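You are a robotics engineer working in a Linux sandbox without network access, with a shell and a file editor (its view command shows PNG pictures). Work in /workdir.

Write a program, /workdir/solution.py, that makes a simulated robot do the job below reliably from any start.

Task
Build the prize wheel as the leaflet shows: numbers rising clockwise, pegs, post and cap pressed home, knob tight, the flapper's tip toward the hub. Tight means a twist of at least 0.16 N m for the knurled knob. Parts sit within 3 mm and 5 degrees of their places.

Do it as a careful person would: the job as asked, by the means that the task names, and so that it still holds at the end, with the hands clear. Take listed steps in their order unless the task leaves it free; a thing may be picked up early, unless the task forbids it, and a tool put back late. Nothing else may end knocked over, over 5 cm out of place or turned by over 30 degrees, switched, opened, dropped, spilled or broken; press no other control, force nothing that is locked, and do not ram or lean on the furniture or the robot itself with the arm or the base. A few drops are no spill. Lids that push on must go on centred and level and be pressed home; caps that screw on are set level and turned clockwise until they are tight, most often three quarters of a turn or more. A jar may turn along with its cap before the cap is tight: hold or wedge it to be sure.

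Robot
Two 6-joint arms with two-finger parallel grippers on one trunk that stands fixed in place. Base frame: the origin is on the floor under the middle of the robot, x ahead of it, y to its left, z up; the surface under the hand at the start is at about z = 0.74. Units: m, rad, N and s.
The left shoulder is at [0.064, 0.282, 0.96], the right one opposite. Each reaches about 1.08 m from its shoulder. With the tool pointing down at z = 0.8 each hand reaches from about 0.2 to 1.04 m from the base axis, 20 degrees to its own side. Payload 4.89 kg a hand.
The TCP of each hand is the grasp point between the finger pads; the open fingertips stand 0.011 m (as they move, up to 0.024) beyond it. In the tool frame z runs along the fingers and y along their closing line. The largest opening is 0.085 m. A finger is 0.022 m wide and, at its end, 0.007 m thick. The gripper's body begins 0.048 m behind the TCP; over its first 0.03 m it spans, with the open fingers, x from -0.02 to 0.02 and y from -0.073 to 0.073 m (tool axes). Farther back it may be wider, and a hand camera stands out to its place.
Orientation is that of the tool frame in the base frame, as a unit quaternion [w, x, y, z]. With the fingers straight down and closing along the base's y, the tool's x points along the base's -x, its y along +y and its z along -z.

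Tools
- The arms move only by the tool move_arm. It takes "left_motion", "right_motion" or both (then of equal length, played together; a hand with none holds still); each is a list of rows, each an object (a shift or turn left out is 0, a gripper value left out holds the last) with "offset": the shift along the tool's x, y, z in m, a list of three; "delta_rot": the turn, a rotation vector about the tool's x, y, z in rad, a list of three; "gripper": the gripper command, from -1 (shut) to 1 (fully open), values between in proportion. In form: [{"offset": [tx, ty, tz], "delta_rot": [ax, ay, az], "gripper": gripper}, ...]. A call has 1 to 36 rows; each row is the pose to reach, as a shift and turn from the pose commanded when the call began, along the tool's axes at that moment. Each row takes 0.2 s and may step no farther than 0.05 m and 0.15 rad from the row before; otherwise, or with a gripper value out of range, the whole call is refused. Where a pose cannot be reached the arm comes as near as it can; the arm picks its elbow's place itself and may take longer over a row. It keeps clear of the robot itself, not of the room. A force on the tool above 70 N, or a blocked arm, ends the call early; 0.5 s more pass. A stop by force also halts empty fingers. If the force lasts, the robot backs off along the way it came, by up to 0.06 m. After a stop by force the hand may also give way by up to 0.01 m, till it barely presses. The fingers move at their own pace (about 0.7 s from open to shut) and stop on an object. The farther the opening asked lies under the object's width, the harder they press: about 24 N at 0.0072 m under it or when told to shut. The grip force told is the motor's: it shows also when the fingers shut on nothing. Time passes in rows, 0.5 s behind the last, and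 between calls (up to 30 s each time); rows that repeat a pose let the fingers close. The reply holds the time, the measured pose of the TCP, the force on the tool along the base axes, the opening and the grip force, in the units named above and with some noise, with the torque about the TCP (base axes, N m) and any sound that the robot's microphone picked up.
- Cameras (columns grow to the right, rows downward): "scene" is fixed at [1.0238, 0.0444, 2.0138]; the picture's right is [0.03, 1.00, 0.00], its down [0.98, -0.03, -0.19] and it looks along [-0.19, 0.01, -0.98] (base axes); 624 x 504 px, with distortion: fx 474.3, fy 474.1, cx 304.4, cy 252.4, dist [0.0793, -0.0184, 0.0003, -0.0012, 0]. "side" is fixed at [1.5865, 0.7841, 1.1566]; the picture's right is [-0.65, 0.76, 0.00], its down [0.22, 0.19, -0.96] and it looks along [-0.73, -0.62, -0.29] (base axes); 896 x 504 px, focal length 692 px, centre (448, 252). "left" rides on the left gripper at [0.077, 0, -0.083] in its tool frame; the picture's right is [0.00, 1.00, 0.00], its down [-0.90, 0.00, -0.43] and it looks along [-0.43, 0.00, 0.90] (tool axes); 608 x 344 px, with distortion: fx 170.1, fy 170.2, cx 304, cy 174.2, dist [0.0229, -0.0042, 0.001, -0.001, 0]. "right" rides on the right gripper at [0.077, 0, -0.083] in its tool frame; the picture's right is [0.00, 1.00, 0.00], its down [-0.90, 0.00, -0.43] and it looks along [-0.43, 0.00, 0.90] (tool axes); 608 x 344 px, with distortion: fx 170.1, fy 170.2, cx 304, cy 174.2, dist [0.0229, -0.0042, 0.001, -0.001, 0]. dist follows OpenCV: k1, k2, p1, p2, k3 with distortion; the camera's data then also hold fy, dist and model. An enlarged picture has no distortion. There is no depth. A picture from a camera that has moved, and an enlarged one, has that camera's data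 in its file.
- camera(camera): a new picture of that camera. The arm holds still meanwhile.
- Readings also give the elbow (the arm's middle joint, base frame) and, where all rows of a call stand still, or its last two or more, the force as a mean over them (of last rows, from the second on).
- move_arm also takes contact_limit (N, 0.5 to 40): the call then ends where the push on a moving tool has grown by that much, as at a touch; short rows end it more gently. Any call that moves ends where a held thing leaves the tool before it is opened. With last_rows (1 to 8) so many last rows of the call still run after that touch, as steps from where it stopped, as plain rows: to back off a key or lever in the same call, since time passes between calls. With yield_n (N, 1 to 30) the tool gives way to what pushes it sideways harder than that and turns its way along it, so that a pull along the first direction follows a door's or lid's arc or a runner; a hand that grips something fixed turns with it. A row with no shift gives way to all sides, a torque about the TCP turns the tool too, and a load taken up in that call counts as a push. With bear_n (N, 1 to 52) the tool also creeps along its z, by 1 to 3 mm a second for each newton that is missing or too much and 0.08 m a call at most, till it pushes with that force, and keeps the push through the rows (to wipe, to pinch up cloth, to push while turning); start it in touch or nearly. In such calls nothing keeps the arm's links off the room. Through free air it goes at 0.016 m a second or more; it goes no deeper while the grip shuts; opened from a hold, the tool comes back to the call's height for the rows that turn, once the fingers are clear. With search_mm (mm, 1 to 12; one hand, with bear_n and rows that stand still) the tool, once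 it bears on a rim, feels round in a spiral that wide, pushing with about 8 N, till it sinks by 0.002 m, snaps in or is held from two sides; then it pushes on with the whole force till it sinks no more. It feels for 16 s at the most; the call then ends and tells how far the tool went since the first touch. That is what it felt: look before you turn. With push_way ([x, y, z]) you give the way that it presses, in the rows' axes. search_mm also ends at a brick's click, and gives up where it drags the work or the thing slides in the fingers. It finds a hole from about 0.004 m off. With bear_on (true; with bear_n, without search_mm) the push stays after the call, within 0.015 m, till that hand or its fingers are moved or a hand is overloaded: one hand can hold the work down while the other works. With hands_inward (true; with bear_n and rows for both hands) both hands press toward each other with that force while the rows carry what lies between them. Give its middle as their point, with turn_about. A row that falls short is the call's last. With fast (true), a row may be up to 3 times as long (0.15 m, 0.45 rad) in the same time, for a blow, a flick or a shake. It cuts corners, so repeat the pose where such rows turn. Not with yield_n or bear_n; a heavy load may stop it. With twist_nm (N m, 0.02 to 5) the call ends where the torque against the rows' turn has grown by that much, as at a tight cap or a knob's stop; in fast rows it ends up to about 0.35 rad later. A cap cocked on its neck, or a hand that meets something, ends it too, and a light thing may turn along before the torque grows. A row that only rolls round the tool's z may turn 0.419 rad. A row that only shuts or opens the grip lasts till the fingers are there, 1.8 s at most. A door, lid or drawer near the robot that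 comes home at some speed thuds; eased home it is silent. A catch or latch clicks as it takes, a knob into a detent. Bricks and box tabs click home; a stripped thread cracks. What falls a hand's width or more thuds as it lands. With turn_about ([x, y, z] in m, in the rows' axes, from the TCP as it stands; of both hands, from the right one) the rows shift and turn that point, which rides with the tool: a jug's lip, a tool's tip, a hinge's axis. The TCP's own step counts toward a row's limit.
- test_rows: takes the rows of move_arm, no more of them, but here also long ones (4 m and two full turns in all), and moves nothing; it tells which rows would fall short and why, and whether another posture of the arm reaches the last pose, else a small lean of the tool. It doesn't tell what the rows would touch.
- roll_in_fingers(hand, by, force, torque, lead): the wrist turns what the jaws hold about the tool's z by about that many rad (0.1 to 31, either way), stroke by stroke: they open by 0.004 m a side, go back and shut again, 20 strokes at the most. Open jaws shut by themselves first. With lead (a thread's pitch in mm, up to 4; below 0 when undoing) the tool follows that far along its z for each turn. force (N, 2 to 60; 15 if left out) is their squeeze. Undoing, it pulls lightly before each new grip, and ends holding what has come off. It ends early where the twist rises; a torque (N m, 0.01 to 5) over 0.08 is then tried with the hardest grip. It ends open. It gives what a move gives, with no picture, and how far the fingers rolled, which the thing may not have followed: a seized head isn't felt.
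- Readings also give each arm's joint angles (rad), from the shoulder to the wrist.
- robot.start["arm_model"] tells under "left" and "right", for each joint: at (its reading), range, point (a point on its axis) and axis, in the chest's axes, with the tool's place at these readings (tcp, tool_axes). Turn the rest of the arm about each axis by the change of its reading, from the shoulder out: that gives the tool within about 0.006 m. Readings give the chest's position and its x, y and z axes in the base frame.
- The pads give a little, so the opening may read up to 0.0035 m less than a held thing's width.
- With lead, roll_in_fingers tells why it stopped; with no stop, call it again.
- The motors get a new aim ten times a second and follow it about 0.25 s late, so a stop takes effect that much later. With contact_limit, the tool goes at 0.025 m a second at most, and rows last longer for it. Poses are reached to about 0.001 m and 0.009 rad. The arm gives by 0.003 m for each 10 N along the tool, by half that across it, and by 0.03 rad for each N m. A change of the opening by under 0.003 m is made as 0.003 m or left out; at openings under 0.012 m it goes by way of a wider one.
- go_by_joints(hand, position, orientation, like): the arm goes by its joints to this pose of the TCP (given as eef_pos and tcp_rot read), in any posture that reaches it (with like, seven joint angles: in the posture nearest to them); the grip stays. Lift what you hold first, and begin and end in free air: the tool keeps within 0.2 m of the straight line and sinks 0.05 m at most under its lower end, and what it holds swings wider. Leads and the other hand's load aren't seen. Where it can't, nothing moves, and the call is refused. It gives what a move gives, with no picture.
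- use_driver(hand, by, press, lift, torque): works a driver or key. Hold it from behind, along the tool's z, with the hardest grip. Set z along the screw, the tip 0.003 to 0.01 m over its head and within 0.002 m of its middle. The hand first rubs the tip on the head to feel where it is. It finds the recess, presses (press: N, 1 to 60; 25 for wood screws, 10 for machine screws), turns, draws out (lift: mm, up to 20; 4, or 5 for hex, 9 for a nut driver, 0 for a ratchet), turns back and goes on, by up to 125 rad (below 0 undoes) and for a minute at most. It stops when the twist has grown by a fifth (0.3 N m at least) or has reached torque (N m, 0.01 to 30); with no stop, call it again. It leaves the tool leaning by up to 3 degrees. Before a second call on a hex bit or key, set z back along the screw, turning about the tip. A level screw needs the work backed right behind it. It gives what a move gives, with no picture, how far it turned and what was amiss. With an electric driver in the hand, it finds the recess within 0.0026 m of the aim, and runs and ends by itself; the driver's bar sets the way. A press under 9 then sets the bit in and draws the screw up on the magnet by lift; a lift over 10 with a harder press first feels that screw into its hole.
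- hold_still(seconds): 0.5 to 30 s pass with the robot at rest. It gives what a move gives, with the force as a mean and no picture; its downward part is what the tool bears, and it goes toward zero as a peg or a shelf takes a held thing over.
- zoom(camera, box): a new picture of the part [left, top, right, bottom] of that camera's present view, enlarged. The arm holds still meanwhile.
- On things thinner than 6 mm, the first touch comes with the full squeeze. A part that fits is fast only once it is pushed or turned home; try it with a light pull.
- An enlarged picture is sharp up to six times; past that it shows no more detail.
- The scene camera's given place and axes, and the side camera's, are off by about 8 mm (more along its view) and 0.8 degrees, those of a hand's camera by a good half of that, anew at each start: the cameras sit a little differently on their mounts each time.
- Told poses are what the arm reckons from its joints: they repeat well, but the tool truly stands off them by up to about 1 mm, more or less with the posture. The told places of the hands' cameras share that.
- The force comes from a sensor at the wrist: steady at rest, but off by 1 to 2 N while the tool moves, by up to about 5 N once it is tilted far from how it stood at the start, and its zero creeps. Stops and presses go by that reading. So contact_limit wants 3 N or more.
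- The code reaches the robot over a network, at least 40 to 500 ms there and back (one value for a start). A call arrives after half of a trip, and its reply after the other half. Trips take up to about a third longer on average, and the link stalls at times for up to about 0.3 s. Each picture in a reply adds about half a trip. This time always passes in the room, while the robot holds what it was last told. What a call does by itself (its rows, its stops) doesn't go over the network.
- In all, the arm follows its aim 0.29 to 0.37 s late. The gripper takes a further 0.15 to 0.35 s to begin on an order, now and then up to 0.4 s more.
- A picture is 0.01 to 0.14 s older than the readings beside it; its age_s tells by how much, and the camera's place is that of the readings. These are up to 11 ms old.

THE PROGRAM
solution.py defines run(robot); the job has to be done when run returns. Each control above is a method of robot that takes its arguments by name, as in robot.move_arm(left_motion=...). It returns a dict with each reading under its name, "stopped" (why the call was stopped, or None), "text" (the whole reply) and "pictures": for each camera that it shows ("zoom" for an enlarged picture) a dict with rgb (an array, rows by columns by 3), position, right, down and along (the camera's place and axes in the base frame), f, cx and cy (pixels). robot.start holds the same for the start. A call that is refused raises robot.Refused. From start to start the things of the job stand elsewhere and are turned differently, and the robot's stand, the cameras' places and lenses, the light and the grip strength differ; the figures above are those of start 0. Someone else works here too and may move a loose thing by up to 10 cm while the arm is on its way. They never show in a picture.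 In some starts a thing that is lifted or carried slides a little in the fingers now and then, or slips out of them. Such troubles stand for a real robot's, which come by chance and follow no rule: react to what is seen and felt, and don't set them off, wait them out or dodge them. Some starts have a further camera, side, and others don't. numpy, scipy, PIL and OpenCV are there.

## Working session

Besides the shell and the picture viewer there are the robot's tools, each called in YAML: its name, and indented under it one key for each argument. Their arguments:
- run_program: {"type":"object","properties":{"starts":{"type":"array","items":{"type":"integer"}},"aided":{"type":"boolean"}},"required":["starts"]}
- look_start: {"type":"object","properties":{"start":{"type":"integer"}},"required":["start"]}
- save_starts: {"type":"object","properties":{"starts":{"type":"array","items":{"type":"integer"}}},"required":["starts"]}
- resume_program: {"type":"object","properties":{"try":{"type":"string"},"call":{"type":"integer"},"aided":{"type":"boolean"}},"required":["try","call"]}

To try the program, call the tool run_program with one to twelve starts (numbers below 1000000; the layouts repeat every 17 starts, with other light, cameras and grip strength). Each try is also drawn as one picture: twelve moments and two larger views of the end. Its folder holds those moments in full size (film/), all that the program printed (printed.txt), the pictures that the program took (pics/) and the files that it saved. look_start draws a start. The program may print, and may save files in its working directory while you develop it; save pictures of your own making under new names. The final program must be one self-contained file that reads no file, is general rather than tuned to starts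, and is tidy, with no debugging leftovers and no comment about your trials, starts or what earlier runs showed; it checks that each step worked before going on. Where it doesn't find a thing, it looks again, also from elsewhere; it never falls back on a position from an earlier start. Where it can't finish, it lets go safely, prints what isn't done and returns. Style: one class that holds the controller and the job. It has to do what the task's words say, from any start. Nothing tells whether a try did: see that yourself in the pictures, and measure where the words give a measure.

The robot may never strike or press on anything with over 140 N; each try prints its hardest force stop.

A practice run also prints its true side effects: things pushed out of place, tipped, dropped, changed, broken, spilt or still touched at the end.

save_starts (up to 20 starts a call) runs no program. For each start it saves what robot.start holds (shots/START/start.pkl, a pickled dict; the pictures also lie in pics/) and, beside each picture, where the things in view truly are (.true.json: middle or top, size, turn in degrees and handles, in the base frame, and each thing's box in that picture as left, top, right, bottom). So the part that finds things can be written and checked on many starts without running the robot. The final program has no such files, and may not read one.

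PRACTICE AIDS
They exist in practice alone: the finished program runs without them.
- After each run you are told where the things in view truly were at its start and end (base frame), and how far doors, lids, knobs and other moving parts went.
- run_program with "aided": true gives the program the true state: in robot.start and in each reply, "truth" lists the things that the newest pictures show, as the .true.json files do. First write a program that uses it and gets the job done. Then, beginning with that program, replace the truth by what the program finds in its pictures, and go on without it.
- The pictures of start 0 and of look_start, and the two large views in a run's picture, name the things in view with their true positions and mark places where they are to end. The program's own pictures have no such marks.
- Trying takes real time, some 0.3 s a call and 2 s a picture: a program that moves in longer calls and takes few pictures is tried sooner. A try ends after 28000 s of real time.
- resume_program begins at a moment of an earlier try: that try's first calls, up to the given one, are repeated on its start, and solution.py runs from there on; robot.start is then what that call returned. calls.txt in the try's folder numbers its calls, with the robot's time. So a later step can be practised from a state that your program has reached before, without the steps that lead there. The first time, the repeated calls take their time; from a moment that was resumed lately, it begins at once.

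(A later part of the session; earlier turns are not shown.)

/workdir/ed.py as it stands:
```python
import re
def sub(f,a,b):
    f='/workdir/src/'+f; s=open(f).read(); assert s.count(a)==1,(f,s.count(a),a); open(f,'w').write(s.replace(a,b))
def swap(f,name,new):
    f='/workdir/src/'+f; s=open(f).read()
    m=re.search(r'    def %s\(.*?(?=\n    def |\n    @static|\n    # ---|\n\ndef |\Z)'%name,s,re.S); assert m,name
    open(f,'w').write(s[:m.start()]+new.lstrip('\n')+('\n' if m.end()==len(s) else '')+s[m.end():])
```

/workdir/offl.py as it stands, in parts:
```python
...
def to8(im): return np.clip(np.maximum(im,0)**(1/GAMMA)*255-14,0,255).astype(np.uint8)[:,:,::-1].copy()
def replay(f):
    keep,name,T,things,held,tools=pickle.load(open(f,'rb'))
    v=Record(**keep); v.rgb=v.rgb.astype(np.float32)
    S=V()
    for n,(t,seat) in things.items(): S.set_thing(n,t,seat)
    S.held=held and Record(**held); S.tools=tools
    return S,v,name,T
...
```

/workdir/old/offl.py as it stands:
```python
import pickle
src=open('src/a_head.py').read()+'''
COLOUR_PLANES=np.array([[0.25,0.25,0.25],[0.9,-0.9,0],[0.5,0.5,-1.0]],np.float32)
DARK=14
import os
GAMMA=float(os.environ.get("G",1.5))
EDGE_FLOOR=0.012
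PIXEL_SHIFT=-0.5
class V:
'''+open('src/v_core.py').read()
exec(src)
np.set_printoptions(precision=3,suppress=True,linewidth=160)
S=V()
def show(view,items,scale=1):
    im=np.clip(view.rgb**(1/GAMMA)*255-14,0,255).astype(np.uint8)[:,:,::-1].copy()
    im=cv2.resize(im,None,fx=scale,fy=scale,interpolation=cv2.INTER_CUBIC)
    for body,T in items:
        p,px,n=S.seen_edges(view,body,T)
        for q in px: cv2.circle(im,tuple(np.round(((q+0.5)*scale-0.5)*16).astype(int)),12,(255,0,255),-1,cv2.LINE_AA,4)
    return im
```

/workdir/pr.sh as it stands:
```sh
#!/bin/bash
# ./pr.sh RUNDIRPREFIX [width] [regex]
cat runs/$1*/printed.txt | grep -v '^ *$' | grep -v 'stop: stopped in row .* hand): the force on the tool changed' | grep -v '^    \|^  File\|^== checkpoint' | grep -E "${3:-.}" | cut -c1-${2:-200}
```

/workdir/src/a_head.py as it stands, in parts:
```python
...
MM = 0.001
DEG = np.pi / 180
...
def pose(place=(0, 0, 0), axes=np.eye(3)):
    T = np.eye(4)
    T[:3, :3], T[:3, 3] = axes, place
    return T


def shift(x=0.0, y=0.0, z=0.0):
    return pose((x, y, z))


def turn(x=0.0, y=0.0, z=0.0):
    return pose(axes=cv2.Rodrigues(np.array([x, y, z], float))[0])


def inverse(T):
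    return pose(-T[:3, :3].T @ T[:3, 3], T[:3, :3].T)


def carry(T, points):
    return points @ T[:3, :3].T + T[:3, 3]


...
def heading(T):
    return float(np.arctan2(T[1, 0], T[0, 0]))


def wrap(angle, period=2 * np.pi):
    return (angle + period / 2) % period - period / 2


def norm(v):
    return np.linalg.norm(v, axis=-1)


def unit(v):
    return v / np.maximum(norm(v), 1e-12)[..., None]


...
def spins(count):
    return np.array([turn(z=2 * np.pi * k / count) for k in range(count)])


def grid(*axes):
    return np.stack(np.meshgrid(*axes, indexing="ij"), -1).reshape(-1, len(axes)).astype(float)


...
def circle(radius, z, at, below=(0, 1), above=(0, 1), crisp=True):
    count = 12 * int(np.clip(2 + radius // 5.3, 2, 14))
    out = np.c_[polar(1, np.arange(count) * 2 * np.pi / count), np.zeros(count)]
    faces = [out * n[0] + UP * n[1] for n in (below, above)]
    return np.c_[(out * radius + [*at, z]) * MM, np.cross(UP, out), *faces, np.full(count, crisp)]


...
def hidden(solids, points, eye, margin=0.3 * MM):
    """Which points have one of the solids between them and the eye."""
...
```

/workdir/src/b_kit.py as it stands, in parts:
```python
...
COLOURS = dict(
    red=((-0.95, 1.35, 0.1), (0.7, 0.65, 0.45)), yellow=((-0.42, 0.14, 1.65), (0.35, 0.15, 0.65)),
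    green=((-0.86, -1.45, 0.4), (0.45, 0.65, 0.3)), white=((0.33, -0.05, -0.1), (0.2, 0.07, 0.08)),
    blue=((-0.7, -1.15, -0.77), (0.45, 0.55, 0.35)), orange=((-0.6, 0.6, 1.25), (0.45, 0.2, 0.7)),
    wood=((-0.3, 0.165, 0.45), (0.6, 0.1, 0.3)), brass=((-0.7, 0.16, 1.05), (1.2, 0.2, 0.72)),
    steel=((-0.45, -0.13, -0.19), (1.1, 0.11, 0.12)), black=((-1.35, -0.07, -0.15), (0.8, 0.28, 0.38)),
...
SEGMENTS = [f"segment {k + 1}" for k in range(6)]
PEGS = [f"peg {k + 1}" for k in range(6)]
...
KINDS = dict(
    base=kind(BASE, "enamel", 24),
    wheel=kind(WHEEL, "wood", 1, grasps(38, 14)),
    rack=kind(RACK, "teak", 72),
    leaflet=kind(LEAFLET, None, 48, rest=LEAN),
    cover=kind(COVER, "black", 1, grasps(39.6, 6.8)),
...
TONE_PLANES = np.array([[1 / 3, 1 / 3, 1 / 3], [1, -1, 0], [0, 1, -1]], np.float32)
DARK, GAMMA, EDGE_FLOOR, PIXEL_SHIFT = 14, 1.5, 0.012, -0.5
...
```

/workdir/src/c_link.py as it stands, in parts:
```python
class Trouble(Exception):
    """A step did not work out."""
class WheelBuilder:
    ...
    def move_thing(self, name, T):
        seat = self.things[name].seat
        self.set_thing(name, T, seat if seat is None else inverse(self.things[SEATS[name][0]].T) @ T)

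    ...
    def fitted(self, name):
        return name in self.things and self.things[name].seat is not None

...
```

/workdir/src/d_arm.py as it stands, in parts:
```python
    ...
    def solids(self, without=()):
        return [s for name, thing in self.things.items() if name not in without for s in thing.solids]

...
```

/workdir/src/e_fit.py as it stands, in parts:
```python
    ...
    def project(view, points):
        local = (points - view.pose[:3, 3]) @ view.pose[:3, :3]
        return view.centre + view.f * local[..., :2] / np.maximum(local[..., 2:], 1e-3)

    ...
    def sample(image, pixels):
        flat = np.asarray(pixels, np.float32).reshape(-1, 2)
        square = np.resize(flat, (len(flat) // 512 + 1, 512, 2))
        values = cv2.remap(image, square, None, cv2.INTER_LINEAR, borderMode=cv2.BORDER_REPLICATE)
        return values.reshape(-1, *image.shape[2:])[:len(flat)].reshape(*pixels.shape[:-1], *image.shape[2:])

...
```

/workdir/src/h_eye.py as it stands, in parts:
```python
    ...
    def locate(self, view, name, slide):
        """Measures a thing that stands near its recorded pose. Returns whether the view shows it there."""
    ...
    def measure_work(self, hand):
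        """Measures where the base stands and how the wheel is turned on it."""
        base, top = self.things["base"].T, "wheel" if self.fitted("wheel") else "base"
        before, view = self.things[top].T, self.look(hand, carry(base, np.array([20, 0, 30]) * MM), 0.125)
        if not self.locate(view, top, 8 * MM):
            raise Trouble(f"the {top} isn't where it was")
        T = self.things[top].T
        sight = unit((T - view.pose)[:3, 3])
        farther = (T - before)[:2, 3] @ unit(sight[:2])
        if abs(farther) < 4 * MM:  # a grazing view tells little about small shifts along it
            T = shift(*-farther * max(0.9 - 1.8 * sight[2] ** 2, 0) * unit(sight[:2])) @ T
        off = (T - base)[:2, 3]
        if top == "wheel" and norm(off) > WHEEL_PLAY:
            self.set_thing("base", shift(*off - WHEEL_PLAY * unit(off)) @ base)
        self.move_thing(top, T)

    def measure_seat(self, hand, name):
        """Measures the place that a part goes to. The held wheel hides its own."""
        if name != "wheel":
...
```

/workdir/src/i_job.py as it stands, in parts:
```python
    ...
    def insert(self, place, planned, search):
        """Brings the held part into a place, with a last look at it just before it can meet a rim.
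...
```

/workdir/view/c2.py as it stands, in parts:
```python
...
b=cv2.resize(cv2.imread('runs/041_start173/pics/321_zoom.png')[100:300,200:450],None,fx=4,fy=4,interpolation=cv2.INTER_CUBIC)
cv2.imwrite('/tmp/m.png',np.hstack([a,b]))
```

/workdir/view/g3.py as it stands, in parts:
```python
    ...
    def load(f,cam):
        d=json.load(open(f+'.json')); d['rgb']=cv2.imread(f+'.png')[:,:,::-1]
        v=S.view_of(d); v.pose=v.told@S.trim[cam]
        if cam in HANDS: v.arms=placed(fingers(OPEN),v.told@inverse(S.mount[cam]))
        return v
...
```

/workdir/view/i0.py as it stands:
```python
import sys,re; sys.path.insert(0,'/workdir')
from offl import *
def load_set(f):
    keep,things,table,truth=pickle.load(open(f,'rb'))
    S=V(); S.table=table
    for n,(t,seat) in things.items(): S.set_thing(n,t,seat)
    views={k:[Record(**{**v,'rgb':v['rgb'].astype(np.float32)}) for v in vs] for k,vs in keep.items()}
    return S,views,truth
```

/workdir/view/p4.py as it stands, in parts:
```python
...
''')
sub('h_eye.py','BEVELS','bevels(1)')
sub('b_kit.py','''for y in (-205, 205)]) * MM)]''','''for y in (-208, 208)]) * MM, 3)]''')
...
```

View /workdir/runs/042_start185/film.png

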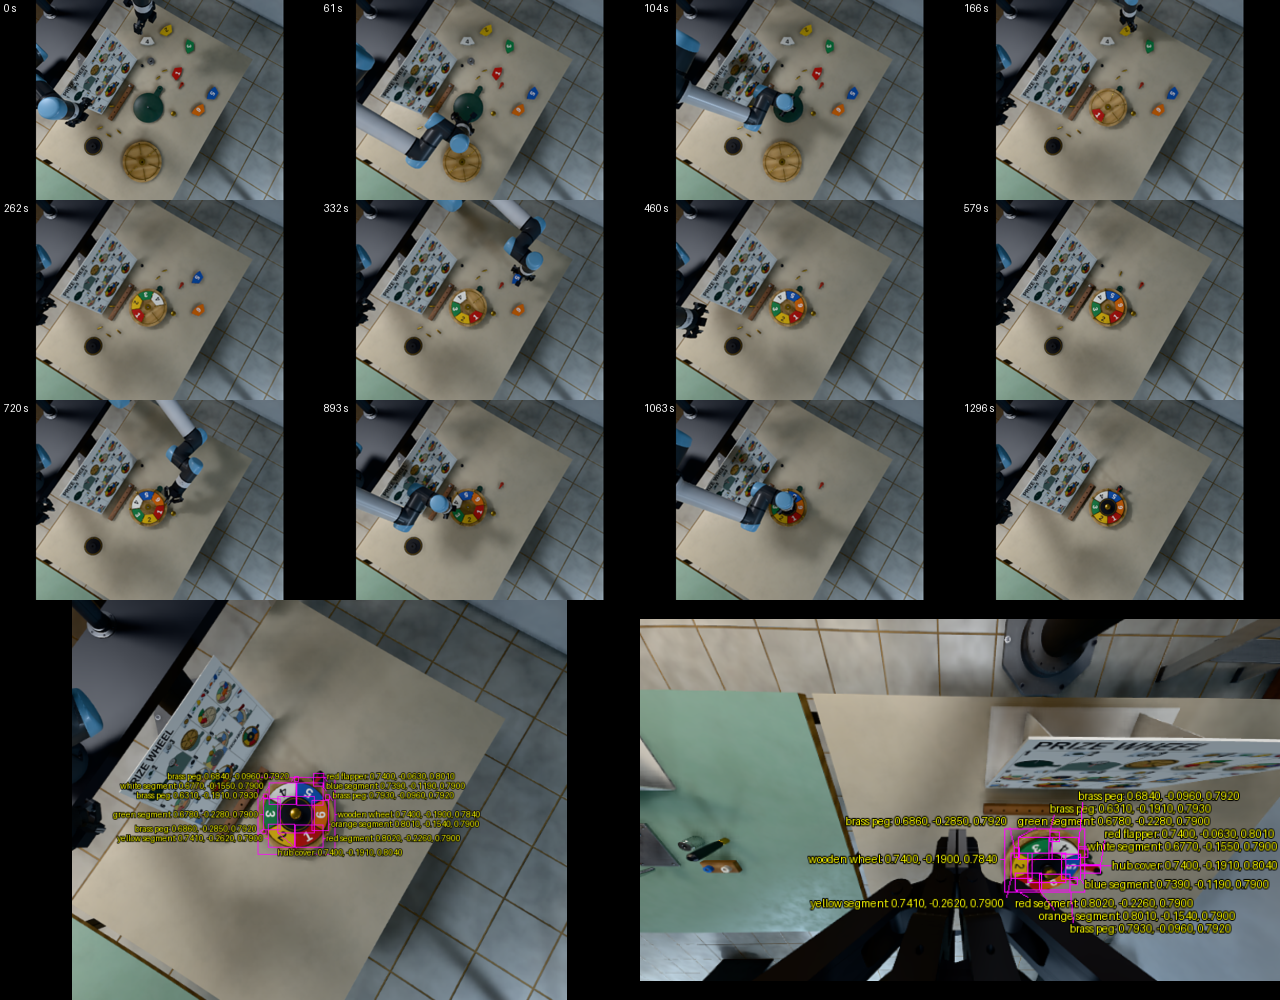

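```bash
cd /workdir && grep -v '^ *$' runs/042_start184/printed.txt | grep -B10 -A14 'arm was blocked' | cut -c1-420 | grep -v 'force on the tool changed'; echo ------; ./pr.sh 042_start186 200 | grep -B12 -A32 'searched segment 5 12.81'; echo -----;  ./pr.sh 042_start185 200 | grep -A5 '^\[527'; ./pr.sh 042_start185 200 | grep -B14 -A8 'fell short'
```

```text
[230 397s] down peg 2 3.215 [0.6 0.7 1. ] [-0.    0.15 10.99  9.95 -3.06 -0.81]
[231 399s] borne peg 2 0.784 [0.5 0.5 6.5]
[236 405s] locate wheel 0.8454 (790.9 -89.0 32.0 h140.1 t0.0) v053
[237 405s] inspect peg 2 0.8579 (772.6 -196.1 39.1 h140.1 t0.8) v054 [  0.38  -2.05   5.08 -11.06  -9.28   0.  ]
== checkpoint 237 real 528
[237 405s] plan peg 4 left  tilt 45 w10 cost 0.4 turn 0 
[241 416s] locate peg 4 0.9729 (789.8 118.6 4.8 h142.3 t90.0) v055
[243 419s] at grasp [-0.21  0.41 -0.36  0.78 -0.22  1.37] [0.  0.1 0.4]
[244 421s] grip 0.01 0.01 [-0.1  0.1  0.2]
[248 430s] locate wheel 0.932 (790.1 -89.7 32.0 h-99.9 t0.0) v056
   stop: stopped in row 18 (left hand): the arm was blocked (forearm on something outside); the commanded pose is now t
Setback: the left hand was stopped in row 18 (left hand): the arm was blocked (forearm on something outside); the commanded pose is now the measured one.
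[252 449s] laid peg 4 -0.3348
[256 455s] work wheel 0.9123 (790.1 -90.3 32.0 h-99.9 t0.0)
[257 455s] locate leaflet 0.7708 (542.4 -75.2 -0.0 h3.3 t61.0) v057
== checkpoint 267 real 607
[267 455s] plan peg 3 left  tilt 45 w10 cost 0.7 turn 0 
[269 468s] locate peg 3 0.9747 (642.6 190.9 4.8 h-30.7 t90.0) v058
[271 471s] at grasp [ 0.23  0.44 -0.24  2.81  3.73  0.74] [0.  0.2 0.1]
[272 473s] grip 0.0095 0.01 [-0.2  0.3 -0.1]
[275 479s] locate wheel 0.8329 (789.7 -89.8 31.7 h140.5 t0.0) v059
Setback: move_arm was refused: row 1 steps farther than a row can; nothing moved.
[281 493s] laid peg 3 -0.2093
[285 499s] work wheel 0.9065 (789.8 -90.4 31.7 h140.5 t0.0)
------
[177 309s] inspect segment 4 0.9919 (795.2 -92.2 43.8 h41.3 t0.0) v035 [-0.02 -0.16  0.32  0.    0.    4.02]
[177 309s] plan segment 5 right  tilt 0 w53 cost 0.2 turn 0 
[179 313s] locate segment 5 0.9487 (591.1 295.2 -0.2 h91.7 t0.0) v036
[181 316s] at grasp [0.37 0.27 0.35 4.   0.06 2.73] [0.2 0.2 0.3]
[182 318s] grip 0.0528 0.0527 [0.7 0.2 0. ]
[185 325s] locate wheel 0.8575 (740.1 -139.9 31.7 h-108.8 t0.0) v037
[187 328s] load segment 5 0.9262 (777.4 -153.1 73.1 h-62.0 t0.0) v038 [ 0.57 -0.21 -0.04  0.7  -3.72 -1.72]
[188 330s] down segment 5 29.61 [1.6 0.  0.7] [ 103.73  -37.52   37.61    1.95   -1.35 2350.14]
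[193 342s] locate wheel 0.9326 (740.9 -140.0 31.6 h71.1 t0.0) v039
[195 345s] load segment 5 0.9735 (702.4 -127.0 72.9 h119.3 t0.1) v040 [-0.63  0.3  -0.69 -0.63  0.94 -6.16]
[196 347s] down segment 5 29.22 [-0.5  0.2  0.1] [-105.42   36.18   37.22    0.92   -0.5  2389.8 ]
   stop: stopped in row 6 (right hand): it sank and bears again, or is held from two sides; the commanded pose is now t
[197 350s] searched segment 5 12.81 [-0.3 -0.2  1.7] [-106.82   36.08   12.82   -9.17    4.93 2371.36]
[198 352s] down segment 5 12.71 [-0.1  0.   1.7] [-0.1   0.1  20.71  0.    0.    0.  ]
[202 359s] locate wheel 0.8491 (740.0 -139.9 31.8 h-109.1 t0.0) v041
[204 362s] load segment 5 0.9649 (778.1 -150.2 72.9 h23.7 t0.1) v042 [0.78 0.1  0.25 0.27 0.73 3.18]
[205 364s] down segment 5 29.32 [ 2.3  0.3 -0.5] [  105.21   -35.96    37.31     0.86     1.6  -2371.01]
[206 381s] searched segment 5 12.23 [1.7 2.7 7.2] [  113.01   -42.56    12.21     5.66     7.85 -2305.47]
[209 385s] down segment 5 12.02 [ 0.7  0.2 -1. ] [-0.2   0.   20.02 -1.02 -1.72 -0.01]
Setback: the segment 5 doesn't go into its seat.
[213 393s] laid segment 5 0.8212
[218 403s] work wheel 0.8967 (740.5 -140.0 31.8 h-109.1 t0.0)
[219 403s] locate leaflet 0.9825 (511.9 -119.5 -0.0 h-0.1 t61.0) v043
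[229 403s] plan segment 5 left  tilt 0 w53 cost 0.5 turn 0 
[231 418s] locate segment 5 0.9803 (630.8 248.3 -0.3 h89.8 t0.0) v044
[233 421s] at grasp [ 0.45  0.21  0.2   0.    0.   -2.64] [-0.1  0.1  0. ]
[234 423s] grip 0.0528 0.0527 [-0.5  0.3  3.2]
[238 429s] locate wheel 0.9051 (740.1 -140.4 31.8 h70.3 t0.0) v045
[240 432s] load segment 5 0.9464 (702.4 -128.4 72.6 h-159.6 t0.2) v046 [-0.46 -0.02  0.12  0.16  0.85  6.35]
Setback: the segment 5 has slid too far in the fingers.
[243 441s] laid segment 5 -0.4304
[247 447s] work wheel 0.9046 (740.5 -140.0 31.8 h70.3 t0.0)
[248 447s] locate leaflet 0.9824 (511.9 -119.3 -0.1 h-0.0 t61.0) v047
[258 447s] plan segment 5 left  tilt 12 w53 cost 3.5 turn 0 [0.63 0.33]
[260 462s] locate segment 5 0.875 (629.6 327.7 -0.3 h90.6 t0.0) v048
[262 465s] at grasp [ 0.33  0.46  0.64 -1.17  3.03 -2.42] [0.1 0.5 0. ]
[263 467s] grip 0.0528 0.0527 [-0.1  1.   2.7]
[266 474s] laid segment 5 -0.304
[268 476s] plan segment 5 right  tilt 24 w53 cost 1.0 turn 0 
[272 487s] locate segment 5 1 (629.8 328.7 -0.2 h149.7 t0.0) v049
[274 490s] at grasp [-0.15 -0.19 -0.01 -2.41 -4.85 -3.49] [ 0.2 -0.6  0.5]
[275 492s] grip 0.0528 0.0527 [ 0.3 -0.6  0.5]
[279 502s] locate wheel 0.8987 (740.3 -139.9 31.8 h70.3 t0.0) v050
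[281 505s] load segment 5 0.9877 (809.7 -163.6 56.2 h-19.6 t0.2) v051 [-1.44 -0.51 -0.81  0.16 -1.77  3.73]
[282 507s] down segment 5 0.06293 [ 1.  -0.4  1.2] [ 0.58  1.07  8.06 -2.41 -1.18  1.92]
-----
[527 902s] pressed peg 6 36 False [  0.81  -1.54  -0.31  -5.51 -13.33  -3.08] [-2.8 -3.2 34.4]
[528] heard snap peg 6
[531 906s] locate wheel 0.9324 (741.5 -190.2 31.3 h-141.6 t0.0) v114
[532 906s] inspect peg 6 0.7242 (655.3 -259.5 33.3 h-141.7 t2.9) v115 [  1.18   0.82  -0.04  46.14 -19.73  -0.  ]
[534 909s] locate wheel 0.9302 (741.0 -189.7 31.3 h-141.1 t0.0) v116
[535 909s] inspect segment 1 0.9921 (812.7 -178.5 43.3 h8.9 t0.0) v117 [-0.4  -0.11 -0.02  0.    0.   -0.75]
[173 289s] locate wheel 0.87 (739.8 -189.8 31.2 h-170.9 t0.0) v035
[173 289s] plan segment 5 left  tilt 0 w53 cost 0.3 turn 0 
[177 300s] locate segment 5 0.9342 (909.7 139.4 -0.2 h177.9 t0.0) v036
[179 303s] at grasp [ 0.82 -0.54 -0.1  -2.83  0.05  6.02] [0.3 0.3 0.4]
[180 305s] grip 0.0529 0.0527 [0.3 0.  0.3]
[181 307s] DROP segment 5 (909.9 139.6 49.7 h178.0 t0.2)
Setback: the segment 5 slipped out of the fingers.
[184 313s] work wheel 0.92 (740.0 -190.1 31.2 h-170.9 t0.0)
[185 313s] locate leaflet 0.9934 (512.0 -169.4 0.1 h-0.2 t61.0) v037
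[195 313s] plan segment 5 left  tilt 0 w53 cost 0.6 turn 0 
[197 332s] locate segment 5 0.8684 (909.8 137.9 -0.3 h-177.6 t0.0) v038
[199 335s] at grasp [ 0.53 -0.29  0.55 -1.44  1.38 -1.62] [-0.1  0.1  0.8]
[200 338s] grip 0 0.0527 [-0.8  0.1 15.9]
Setback: the fingers missed the segment 5.
Setback: the left hand fell short.
[206 349s] work wheel 0.8836 (740.0 -190.1 31.2 h-170.9 t0.0)
[207 349s] locate leaflet 0.9932 (512.0 -169.4 0.1 h-0.2 t61.0) v039
[217 349s] plan segment 5 left  tilt 12 w53 cost 2.6 turn 0 
[219 368s] locate segment 5 0.9737 (924.6 87.6 -0.2 h-177.5 t0.0) v040
[219 368s] locate flapper 0.9133 (844.4 55.0 -0.0 h-91.0 t0.0) v041
[221 372s] at grasp [ 0.87  0.25 -0.27 -1.68 -2.04  4.95] [ 0.  -0.5  0.5]
[222 374s] grip 0.0529 0.0527 [ 0.  -0.3  0.8]
[225 379s] locate wheel 0.9318 (739.8 -190.5 31.4 h-170.6 t0.0) v042
```

```bash
cd /workdir && cat > view/s1.py <<'EOF'
from i0 import *
ims=[]
for pat in sys.argv[1:]:
    S,view,n,T=replay(glob.glob(pat)[0])
    riders = [name for name in SEGMENTS + PEGS if S.fitted(name)]
    view.screens = S.solids(["wheel", *riders])
    first = S.things[SEGMENTS[0]].seat @ shift(z=11 * MM)
    spots = np.array([carry(T @ spin @ first, grid((-18, 0, 18), (-18, 18), [0]) * MM) for spin in spins(6)])
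    pixels = S.project(view, spots)
    shown = (pixels > 0).all(-1) & (pixels < view.size).all(-1)
    shown &= ~hidden(view.arms + view.screens, spots.reshape(-1, 3), view.pose[:3, 3]).reshape(shown.shape)
    hues = (np.log(S.sample(view.rgb, pixels)) @ TONE_PLANES.T)[shown][:, 1:] / GAMMA
    colours = np.array([COLOURS[KINDS[name if S.fitted(name) else "wheel"].colour][0][1:] for name in SEGMENTS])
    misses = [hues - colours[(k - np.nonzero(shown)[0]) % 6] for k in range(6)]
    print(pat,heading(S.things['wheel'].T)/DEG,heading(T)/DEG,np.array([norm(miss - np.median(miss, 0)).mean() for miss in misses]))
    print(np.c_[np.nonzero(shown)[0],hues].T)
    im=to8(view.rgb*2)
    for p,s in zip(pixels.reshape(-1,2),shown.ravel()): cv2.circle(im,(int(p[0]),int(p[1])),3,(255,0,255) if s else (0,0,0),1)
    ims.append(im)
cv2.imwrite('/tmp/m.png',np.hstack(ims))
EOF
python3 view/s1.py 'runs/042_start186/v037*.pkl' 'runs/042_start186/v041*.pkl' 'runs/042_start184/v056*.pkl'
```

```text
runs/042_start186/v037*.pkl 71.10703369390131 -108.833417924047 [0.631 1.158 1.373 0.717 0.936 0.644]
[[ 0.     0.     0.     0.     0.     0.     1.     1.     1.     1.     1.     1.     2.     2.     2.     2.     2.     2.     3.   ]
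 [-0.061 -0.053 -0.063 -0.051 -0.077 -0.06  -0.351 -0.236 -0.524 -0.316 -0.894 -0.561  0.068  0.132  0.077  0.119  0.081  0.116  1.36 ]
 [-0.02  -0.023 -0.024 -0.021 -0.03  -0.015  0.107  0.048  0.196  0.095  0.341  0.211  0.274  0.737  0.315  0.56   0.36   0.476 -0.026]]
runs/042_start186/v041*.pkl 71.13618117625106 -109.12979186146431 [0.638 1.164 1.377 0.717 0.94  0.648]
[[ 0.     0.     0.     0.     0.     0.     1.     1.     1.     1.     1.     1.     2.     2.     2.     2.     2.     2.     3.   ]
 [-0.059 -0.059 -0.061 -0.057 -0.075 -0.062 -0.337 -0.235 -0.517 -0.321 -0.899 -0.585  0.066  0.139  0.08   0.119  0.082  0.112  1.412]
 [-0.015 -0.024 -0.025 -0.02  -0.031 -0.015  0.098  0.037  0.189  0.092  0.324  0.219  0.281  0.733  0.317  0.561  0.373  0.474 -0.044]]
runs/042_start184/v056*.pkl 140.10867437938543 -99.9063738231697 [0.845 1.315 1.519 1.546 0.918 1.227]
[[ 2.     2.     2.     2.     2.     2.     3.     3.     3.     3.     3.     3.     4.     4.     4.     4.     4.     4.     5.     5.     5.     5.
   5.   ]
 [-0.294 -0.167 -0.215 -0.205 -0.149 -0.227 -0.039 -0.044  0.041  0.05   0.07   0.085  0.005  1.151  0.026  0.971  0.158  0.629  0.604  0.609  0.573  0.615
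   0.604]
 [ 0.003 -0.053 -0.057 -0.063 -0.066 -0.028  0.034  0.038  0.255  0.287  0.383  0.518 -0.111 -0.113 -0.111 -0.141 -0.104 -0.174  1.242  1.389  1.007  1.56
   1.353]]
```

View /tmp/m.png

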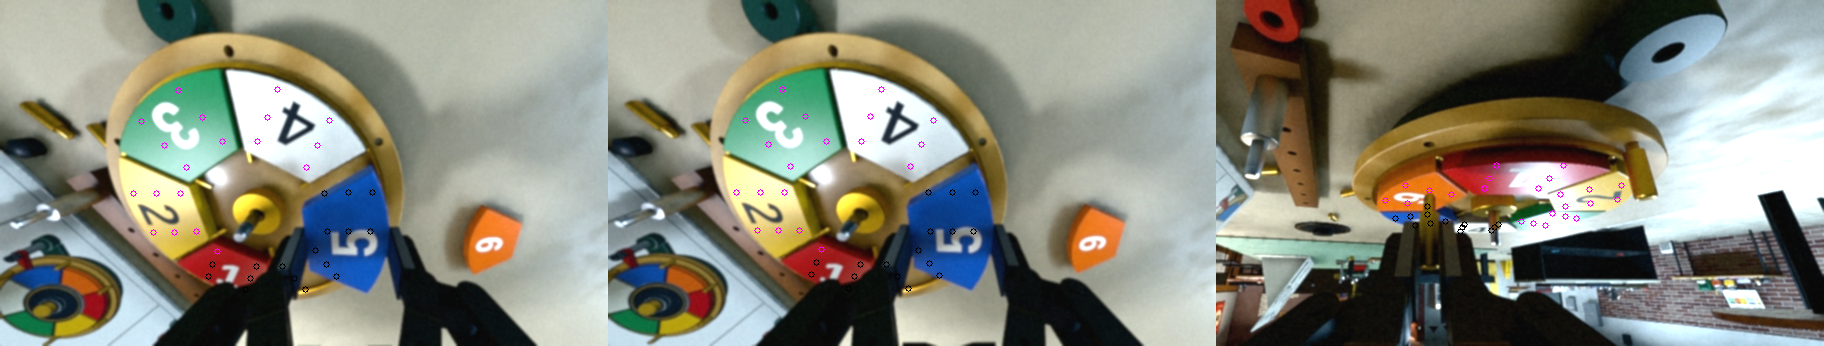

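```bash
cd /workdir && cat > view/s2.py <<'EOF'
from i0 import *
from multiprocessing import Pool
def one(f):
    try: S,view,n,T=replay(f)
    except Exception: return None
    if not S.fitted(SEGMENTS[0]): return None
    riders = [name for name in SEGMENTS + PEGS if S.fitted(name)]
    view.screens = S.solids(["wheel", *riders])
    jump=wrap(heading(T)-heading(S.things['wheel'].T))/DEG
    if abs(jump)>45: T=T@turn(z=-round(jump/60)*60*DEG)
    first = S.things[SEGMENTS[0]].seat @ shift(z=11 * MM)
    spots = np.array([carry(T @ spin @ first, grid((-18, 0, 18), (-18, 18), [0]) * MM) for spin in spins(6)])
    pixels = S.project(view, spots)
    shown = (pixels > 0).all(-1) & (pixels < view.size).all(-1)
    shown &= ~hidden(view.arms + view.screens, spots.reshape(-1, 3), view.pose[:3, 3]).reshape(shown.shape)
    tones = (np.log(S.sample(view.rgb, pixels)) @ TONE_PLANES.T)/ GAMMA
    el=-unit((T-view.pose)[:3,3])[2]
    return f,jump,shown,tones,[S.fitted(n) for n in SEGMENTS],el
fs=sorted(f for r in ('042','039','033','034','035','036','037','029','030','031','032') for f in glob.glob(f'runs/{r}_*/v*_locate_wheel.pkl'))
with Pool(8) as p: out=[x for x in p.map(one,fs,20) if x]
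pickle.dump(out,open('view/sectors.pkl','wb')); print(len(out))
for x in out:
    if abs(x[1])>20: print(x[0],round(x[1]))
EOF
time python3 view/s2.py; nproc
```

```text
1686
runs/039_start175/v039_locate_wheel.pkl 120
runs/039_start175/v041_locate_wheel.pkl -120
runs/039_start175/v043_locate_wheel.pkl 120
runs/039_start175/v047_locate_wheel.pkl -122
runs/039_start175/v049_locate_wheel.pkl 120
runs/039_start175/v051_locate_wheel.pkl -120
runs/042_start184/v056_locate_wheel.pkl 120
runs/042_start184/v059_locate_wheel.pkl -120
runs/042_start186/v037_locate_wheel.pkl -180
runs/042_start186/v039_locate_wheel.pkl 180
runs/042_start186/v041_locate_wheel.pkl 180
runs/042_start186/v045_locate_wheel.pkl 179
2
real	0m5.581s
user	0m7.167s
sys	0m1.567s
```

```bash
cd /workdir && cat > view/s3.py <<'EOF'
from i0 import *
D=pickle.load(open('view/sectors.pkl','rb'))
def costs(shown,tones,fit,lo,cap):
    hues=tones[shown][:,1:]
    colours=np.array([COLOURS[KINDS[n if f else "wheel"].colour][0][1:] for n,f in zip(SEGMENTS,fit)])
    out=[]
    for k in range(6):
        c=colours[(k-np.nonzero(shown)[0])%6]
        a=np.clip((hues*c).sum(1)/(c*c).sum(1),lo,1.5)
        out.append(np.minimum(norm(hues-a[:,None]*c),cap).mean())
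    return np.array(out)
for lo,cap in((0,0.5),(0.1,0.5),(0.2,0.5),(0.1,1),(0,1),(0.3,1)):
    R=[]
    for f,jump,shown,tones,fit,el in D:
        if shown.any(1).sum()<3: continue
        c=costs(shown,tones,fit,lo,cap); R.append((c[0]-c[1:].min(),c[0],f,el,sum(fit),jump))
    m=np.array([r[0] for r in R]); 
    print(lo,cap,len(R),np.percentile(m,[1,10,50,90,95,99]),'own',np.percentile([r[1] for r in R],[50,90,99]))
    print('  ',' '.join('%s:%.2f(%d)'%(r[2][5:8]+r[2][14:22],r[0],r[5]) for r in sorted(R,key=lambda r:-r[0])[:14]))
    for n in range(1,7): print('     n',n,np.percentile([r[0] for r in R if r[4]==n],[10,50,90]),end='')
    print()
EOF
python3 view/s3.py
```

```text
0 0.5 1582 [-0.419 -0.349 -0.276 -0.142 -0.096  0.   ] own [0.098 0.151 0.204]
   042184/v059:0.33(-119) 039175/v041:0.32(-120) 039175/v051:0.30(-119) 039175/v047:0.29(-122) 042186/v045:0.24(179) 042186/v039:0.22(179) 042182/v027:0.02(0) 02932/v021_:0.00(0) 02933/v022_:0.00(0) 03071/v017_:0.00(0) 03080/v020_:0.00(0) 039170/v020:0.00(0) 039170/v025:0.00(0) 039173/v015:0.00(0)
     n 1 [-0.118 -0.09   0.   ]     n 2 [-0.245 -0.153 -0.012]     n 3 [-0.347 -0.227 -0.147]     n 4 [-0.3   -0.231 -0.125]     n 5 [-0.348 -0.269 -0.208]     n 6 [-0.354 -0.289 -0.189]
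0.1 0.5 1582 [-0.42  -0.364 -0.293 -0.157 -0.099  0.   ] own [0.099 0.153 0.207]
   042184/v059:0.33(-119) 039175/v041:0.32(-120) 039175/v051:0.30(-119) 039175/v047:0.29(-122) 042186/v045:0.26(179) 042186/v039:0.24(179) 042182/v027:0.02(0) 02932/v021_:0.00(0) 02933/v022_:0.00(0) 03071/v017_:0.00(0) 03080/v020_:0.00(0) 039170/v020:0.00(0) 039170/v025:0.00(0) 039173/v015:0.00(0)
     n 1 [-0.118 -0.09   0.   ]     n 2 [-0.245 -0.153 -0.012]     n 3 [-0.347 -0.228 -0.148]     n 4 [-0.313 -0.242 -0.148]     n 5 [-0.369 -0.279 -0.22 ]     n 6 [-0.369 -0.307 -0.211]
0.2 0.5 1582 [-0.424 -0.382 -0.317 -0.166 -0.102  0.   ] own [0.101 0.16  0.214]
   042184/v059:0.33(-119) 039175/v041:0.32(-120) 039175/v051:0.30(-119) 039175/v047:0.29(-122) 042186/v045:0.28(179) 042186/v039:0.26(179) 042182/v027:0.02(0) 02932/v021_:0.00(0) 02933/v022_:0.00(0) 03071/v017_:0.00(0) 03080/v020_:0.00(0) 039170/v020:0.00(0) 039170/v025:0.00(0) 039173/v015:0.00(0)
     n 1 [-0.118 -0.092  0.   ]     n 2 [-0.246 -0.155 -0.012]     n 3 [-0.351 -0.229 -0.139]     n 4 [-0.321 -0.248 -0.16 ]     n 5 [-0.383 -0.291 -0.225]     n 6 [-0.386 -0.335 -0.24 ]
0.1 1 1582 [-0.815 -0.704 -0.578 -0.288 -0.196  0.   ] own [0.1   0.159 0.231]
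   039175/v041:0.65(-120) 039175/v051:0.63(-119) 042184/v059:0.63(-119) 039175/v047:0.59(-122) 042186/v045:0.45(179) 042186/v039:0.43(179) 042182/v027:0.02(0) 039175/v024:0.00(0) 02932/v021_:0.00(0) 02933/v022_:0.00(0) 03071/v017_:0.00(0) 03080/v020_:0.00(0) 039170/v020:0.00(0) 039170/v025:0.00(0)
     n 1 [-0.275 -0.19   0.   ]     n 2 [-0.463 -0.321 -0.038]     n 3 [-0.76  -0.442 -0.294]     n 4 [-0.638 -0.49  -0.212]     n 5 [-0.833 -0.577 -0.449]     n 6 [-0.71  -0.604 -0.404]
0 1 1582 [-0.814 -0.684 -0.555 -0.269 -0.185  0.   ] own [0.099 0.157 0.23 ]
   039175/v041:0.65(-120) 039175/v051:0.63(-119) 042184/v059:0.61(-119) 039175/v047:0.59(-122) 042186/v045:0.43(179) 042186/v039:0.41(179) 042182/v027:0.02(0) 039175/v024:0.00(0) 02932/v021_:0.00(0) 02933/v022_:0.00(0) 03071/v017_:0.00(0) 03080/v020_:0.00(0) 039170/v020:0.00(0) 039170/v025:0.00(0)
     n 1 [-0.275 -0.19   0.   ]     n 2 [-0.463 -0.321 -0.038]     n 3 [-0.76  -0.436 -0.293]     n 4 [-0.631 -0.48  -0.171]     n 5 [-0.833 -0.558 -0.424]     n 6 [-0.693 -0.58  -0.368]
0.3 1 1582 [-0.818 -0.747 -0.635 -0.318 -0.205  0.   ] own [0.106 0.176 0.267]
   039175/v041:0.69(-120) 042184/v059:0.68(-119) 039175/v051:0.66(-119) 039175/v047:0.62(-122) 042186/v045:0.53(179) 042186/v039:0.51(179) 042182/v027:0.02(0) 039175/v024:0.00(0) 02932/v021_:0.00(0) 02933/v022_:0.00(0) 03071/v017_:0.00(0) 03080/v020_:0.00(0) 039170/v020:0.00(0) 039170/v025:0.00(0)
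     n 1 [-0.275 -0.194  0.   ]     n 2 [-0.471 -0.324 -0.038]     n 3 [-0.76  -0.47  -0.288]     n 4 [-0.658 -0.508 -0.244]     n 5 [-0.833 -0.616 -0.483]     n 6 [-0.752 -0.664 -0.476]
```

```bash
cd /workdir && python3 - <<'EOF'
from ed import *
sub('h_eye.py','''        misses = [hues - colours[(k - np.nonzero(shown)[0]) % 6] for k in range(6)]
        return int(np.argmin([norm(miss - np.median(miss, 0)).mean() + 0.04 * (k > 0) for k, miss in enumerate(misses)]))
''','''        expected = colours[(np.c_[:6] - np.nonzero(shown)[0]) % 6]
        strength = np.clip((hues * expected).sum(-1) / norm(expected) ** 2, 0.3, 1.5)  # glare makes colours pale
        misses = np.minimum(norm(hues - strength[..., None] * expected), 1).mean(1)
        return int(misses.argmin()) if misses.min() < misses[0] - 0.1 else 0
''')
sub('h_eye.py','''        self.move_thing(top, T)
''','''        self.move_thing(top, T)
        if self.fitted(SEGMENTS[0]) and abs(heading(inverse(before) @ T)) > 20 * DEG:
            raise Trouble("the wheel has turned by itself")
''')
EOF
python3 - <<'EOF'
import sys; sys.path.insert(0,'/workdir')
from offl import *
for p in ('042_start186/v037','042_start186/v039','042_start184/v056','042_start184/v059','039_start175/v039','039_start175/v041','039_start175/v049'):
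    S,v,n,T=replay(glob.glob(f'runs/{p}*.pkl')[0]); S.home=set(); h=heading(S.things['wheel'].T)/DEG
    S.locate(v,'wheel',8*MM); print(p,'%.1f -> %.1f'%(h,heading(S.things['wheel'].T)/DEG))
EOF
grep -v '^ *$' runs/042_start185/printed.txt | grep -A5 '^\[200 '| cut -c1-300; sed -n 199,206p runs/042_start185/calls.txt;  ./pr.sh 042_start193 170 'peg 5|Setback'; ./pr.sh 042_start178 170 | grep -B4 -A10 'borne peg 1 3.127'
```

```text
042_start186/v037 71.1 -> 71.1
042_start186/v039 -108.8 -> 71.1
042_start184/v056 140.1 -> 140.0
042_start184/v059 -99.9 -> 140.5
039_start175/v039 81.4 -> 81.4
039_start175/v041 -158.6 -> 81.4
039_start175/v049 78.8 -> 78.7
[200 338s] grip 0 0.0527 [-0.8  0.1 15.9]
Setback: the fingers missed the segment 5.
Setback: the left hand fell short.
[206 349s] work wheel 0.8836 (740.0 -190.1 31.2 h-170.9 t0.0)
[207 349s] locate leaflet 0.9932 (512.0 -169.4 0.1 h-0.2 t61.0) v039
== checkpoint 217 real 483
199 335.2 s move_arm
200 337.5 s move_arm
201 339.3 s move_arm
202 341.5 s move_arm
203 342.8 s move_arm
204 347.6 s move_arm
205 348.9 s move_arm
206 349.1 s zoom
[218 417s] locate peg 5 1 (702.3 47.9 5.0 h81.3 t90.0) v046
[249 474s] plan peg 5 left  tilt 45 w10 cost 0.5 turn 0 
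[252 484s] locate peg 5 1 (701.8 48.1 4.7 h81.3 t90.0) v057
[261 502s] load peg 5 0.9793 (695.0 -85.4 50.5 h-73.8 t2.1) v059 [ 1.63 -0.07  0.79 -0.12  0.38  8.13]
[262 504s] down peg 5 5.04 [-0.1 -0.2  2. ] [ 0.45  1.09 12.92 -4.78 -3.47  5.71]
[263 506s] borne peg 5 2.721 [ 0.7 -0.8  2.9]
[268 511s] inspect peg 5 0.4198 (697.5 -82.6 42.4 h30.1 t1.4) v061 [  3.55   1.13   8.69 -10.5  -22.06   0.  ]
[271 516s] inspect peg 5 0.611 (695.2 -87.9 41.0 h30.3 t1.6) v063 [-0.24 -0.45  7.26 -3.26 26.89  0.  ]
[437 811s] inspect peg 5 0.4849 (714.7 -216.2 42.9 h105.1 t0.7) v103 [ 0.45 -2.13  9.35  1.44 12.47 -0.  ]
[440 815s] inspect peg 5 0.6303 (715.6 -213.7 43.1 h105.5 t4.3) v105 [  2.66  -4.04   9.57 -42.08 -62.19  -0.  ]
Setback: the fingertips missed the peg 5.
[458 828s] plan peg 5 right  tilt 0 w10 cost 3.2 turn 0 [ 0.71 -0.46]
[460 844s] locate peg 5 0.9883 (618.3 -26.2 4.9 h-90.5 t90.0) v107
[468 865s] laid peg 5 -0.3683
[470 868s] plan peg 5 right  tilt 45 w10 cost 0.9 turn 0 
[473 876s] locate peg 5 0.9368 (714.9 -461.2 4.9 h29.8 t90.0) v109
[481 891s] load peg 5 0.8768 (713.4 -216.5 51.2 h73.4 t1.8) v111 [-0.79 -0.55  0.25 -0.96 -0.56 44.97]
[482 894s] down peg 5 3.697 [0.5 0.8 1.2] [ 0.75  0.63 11.58  7.65  5.76  1.22]
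[483 896s] borne peg 5 1.073 [-0.3 -0.1  6.5]
[489 902s] inspect peg 5 0.9651 (713.5 -214.6 38.2 h104.8 t0.3) v113 [ 1.35 -1.09  4.48 -0.51  5.91 -0.  ]
[492 906s] inspect peg 5 0.9054 (714.2 -215.8 35.3 h104.8 t1.0) v115 [ 0.39 -1.29  1.64  0.72 17.35  0.  ]
[494 911s] touched peg 5 [ 0.1   0.16  1.    2.61 -1.09 -3.31] [-0.7 -0.3  1.7]
[496 914s] pressed peg 5 12 False [ 0.3   0.06  0.3   3.37 -2.94 -1.46] [-0.8  0.  10.9]
[498 917s] pressed peg 5 20 False [ 0.5  -0.34 -0.1   2.28 -5.55 -3.31] [-2.2 -1.  19.2]
[500 926s] pressed peg 5 24 False [ 0.7  -0.74 -0.6  -1.42 -7.07 -3.31] [-3.2 -2.9 24.8]
[502 935s] pressed peg 5 30 False [ 0.7  -1.64 -0.6  -0.65 -8.92 -3.31] [-2.8 -2.7 30.9]
[504 945s] pressed peg 5 36 False [  0.6   -2.24  -0.9   -4.35 -10.44  -1.46] [-4.1 -2.9 36.9]
[505] heard snap peg 5
[510 950s] inspect peg 5 0.6371 (713.1 -217.3 34.6 h105.4 t1.6) v117 [  0.14   0.66   0.86 -26.34  -7.97   0.  ]
[330 547s] grip 0.0099 0.01 [-0.2 -0.1  0.1]
[333 553s] locate wheel 0.8935 (740.1 -141.5 31.6 h-59.6 t0.0) v074
[335 555s] load peg 1 0.8838 (684.7 -47.2 50.5 h-59.6 t2.1) v075 [ 0.67  0.36  0.42 -0.21 -0.21  4.37]
[336 557s] down peg 1 9.348 [-0.9  0.1  0.4] [ 0.4   0.12 17.31  0.47 -3.95 -3.53]
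[337 559s] borne peg 1 3.127 [-0.7  1.9  4.1]
[341 563s] locate wheel 0.9249 (740.0 -141.4 31.7 h-59.8 t0.0) v076
[343 565s] load peg 1 0.8919 (685.4 -47.5 50.9 h-59.5 t2.1) v077 [ 0.39 -0.11  0.19 -0.12  0.39 -1.48]
[344 567s] down peg 1 2.413 [-0.5  0.   1.8] [ 0.3  -0.2  10.34 -3.55 -0.69 -0.03]
[347 570s] locate wheel 0.8797 (739.7 -141.4 31.7 h-60.0 t0.0) v078
[348 570s] inspect peg 1 0.9155 (684.4 -46.4 38.1 h-60.0 t1.2) v079 [-0.55 -0.25  4.45 -6.31 20.8  -0.  ]
[348 570s] plan peg 5 right  tilt 45 w10 cost 3.5 turn 0 [ 0.65 -0.47]
[351 579s] locate peg 5 0.9504 (395.3 -409.4 4.9 h108.3 t90.0) v080
[353 582s] at grasp [ 0.6  -0.67 -0.05 -1.31 -2.84  1.71] [-0.1 -0.4 -0.1]
[354 584s] grip 0.0095 0.01 [-0.3  0.  -0.1]
[357 593s] laid peg 5 0.3543
```

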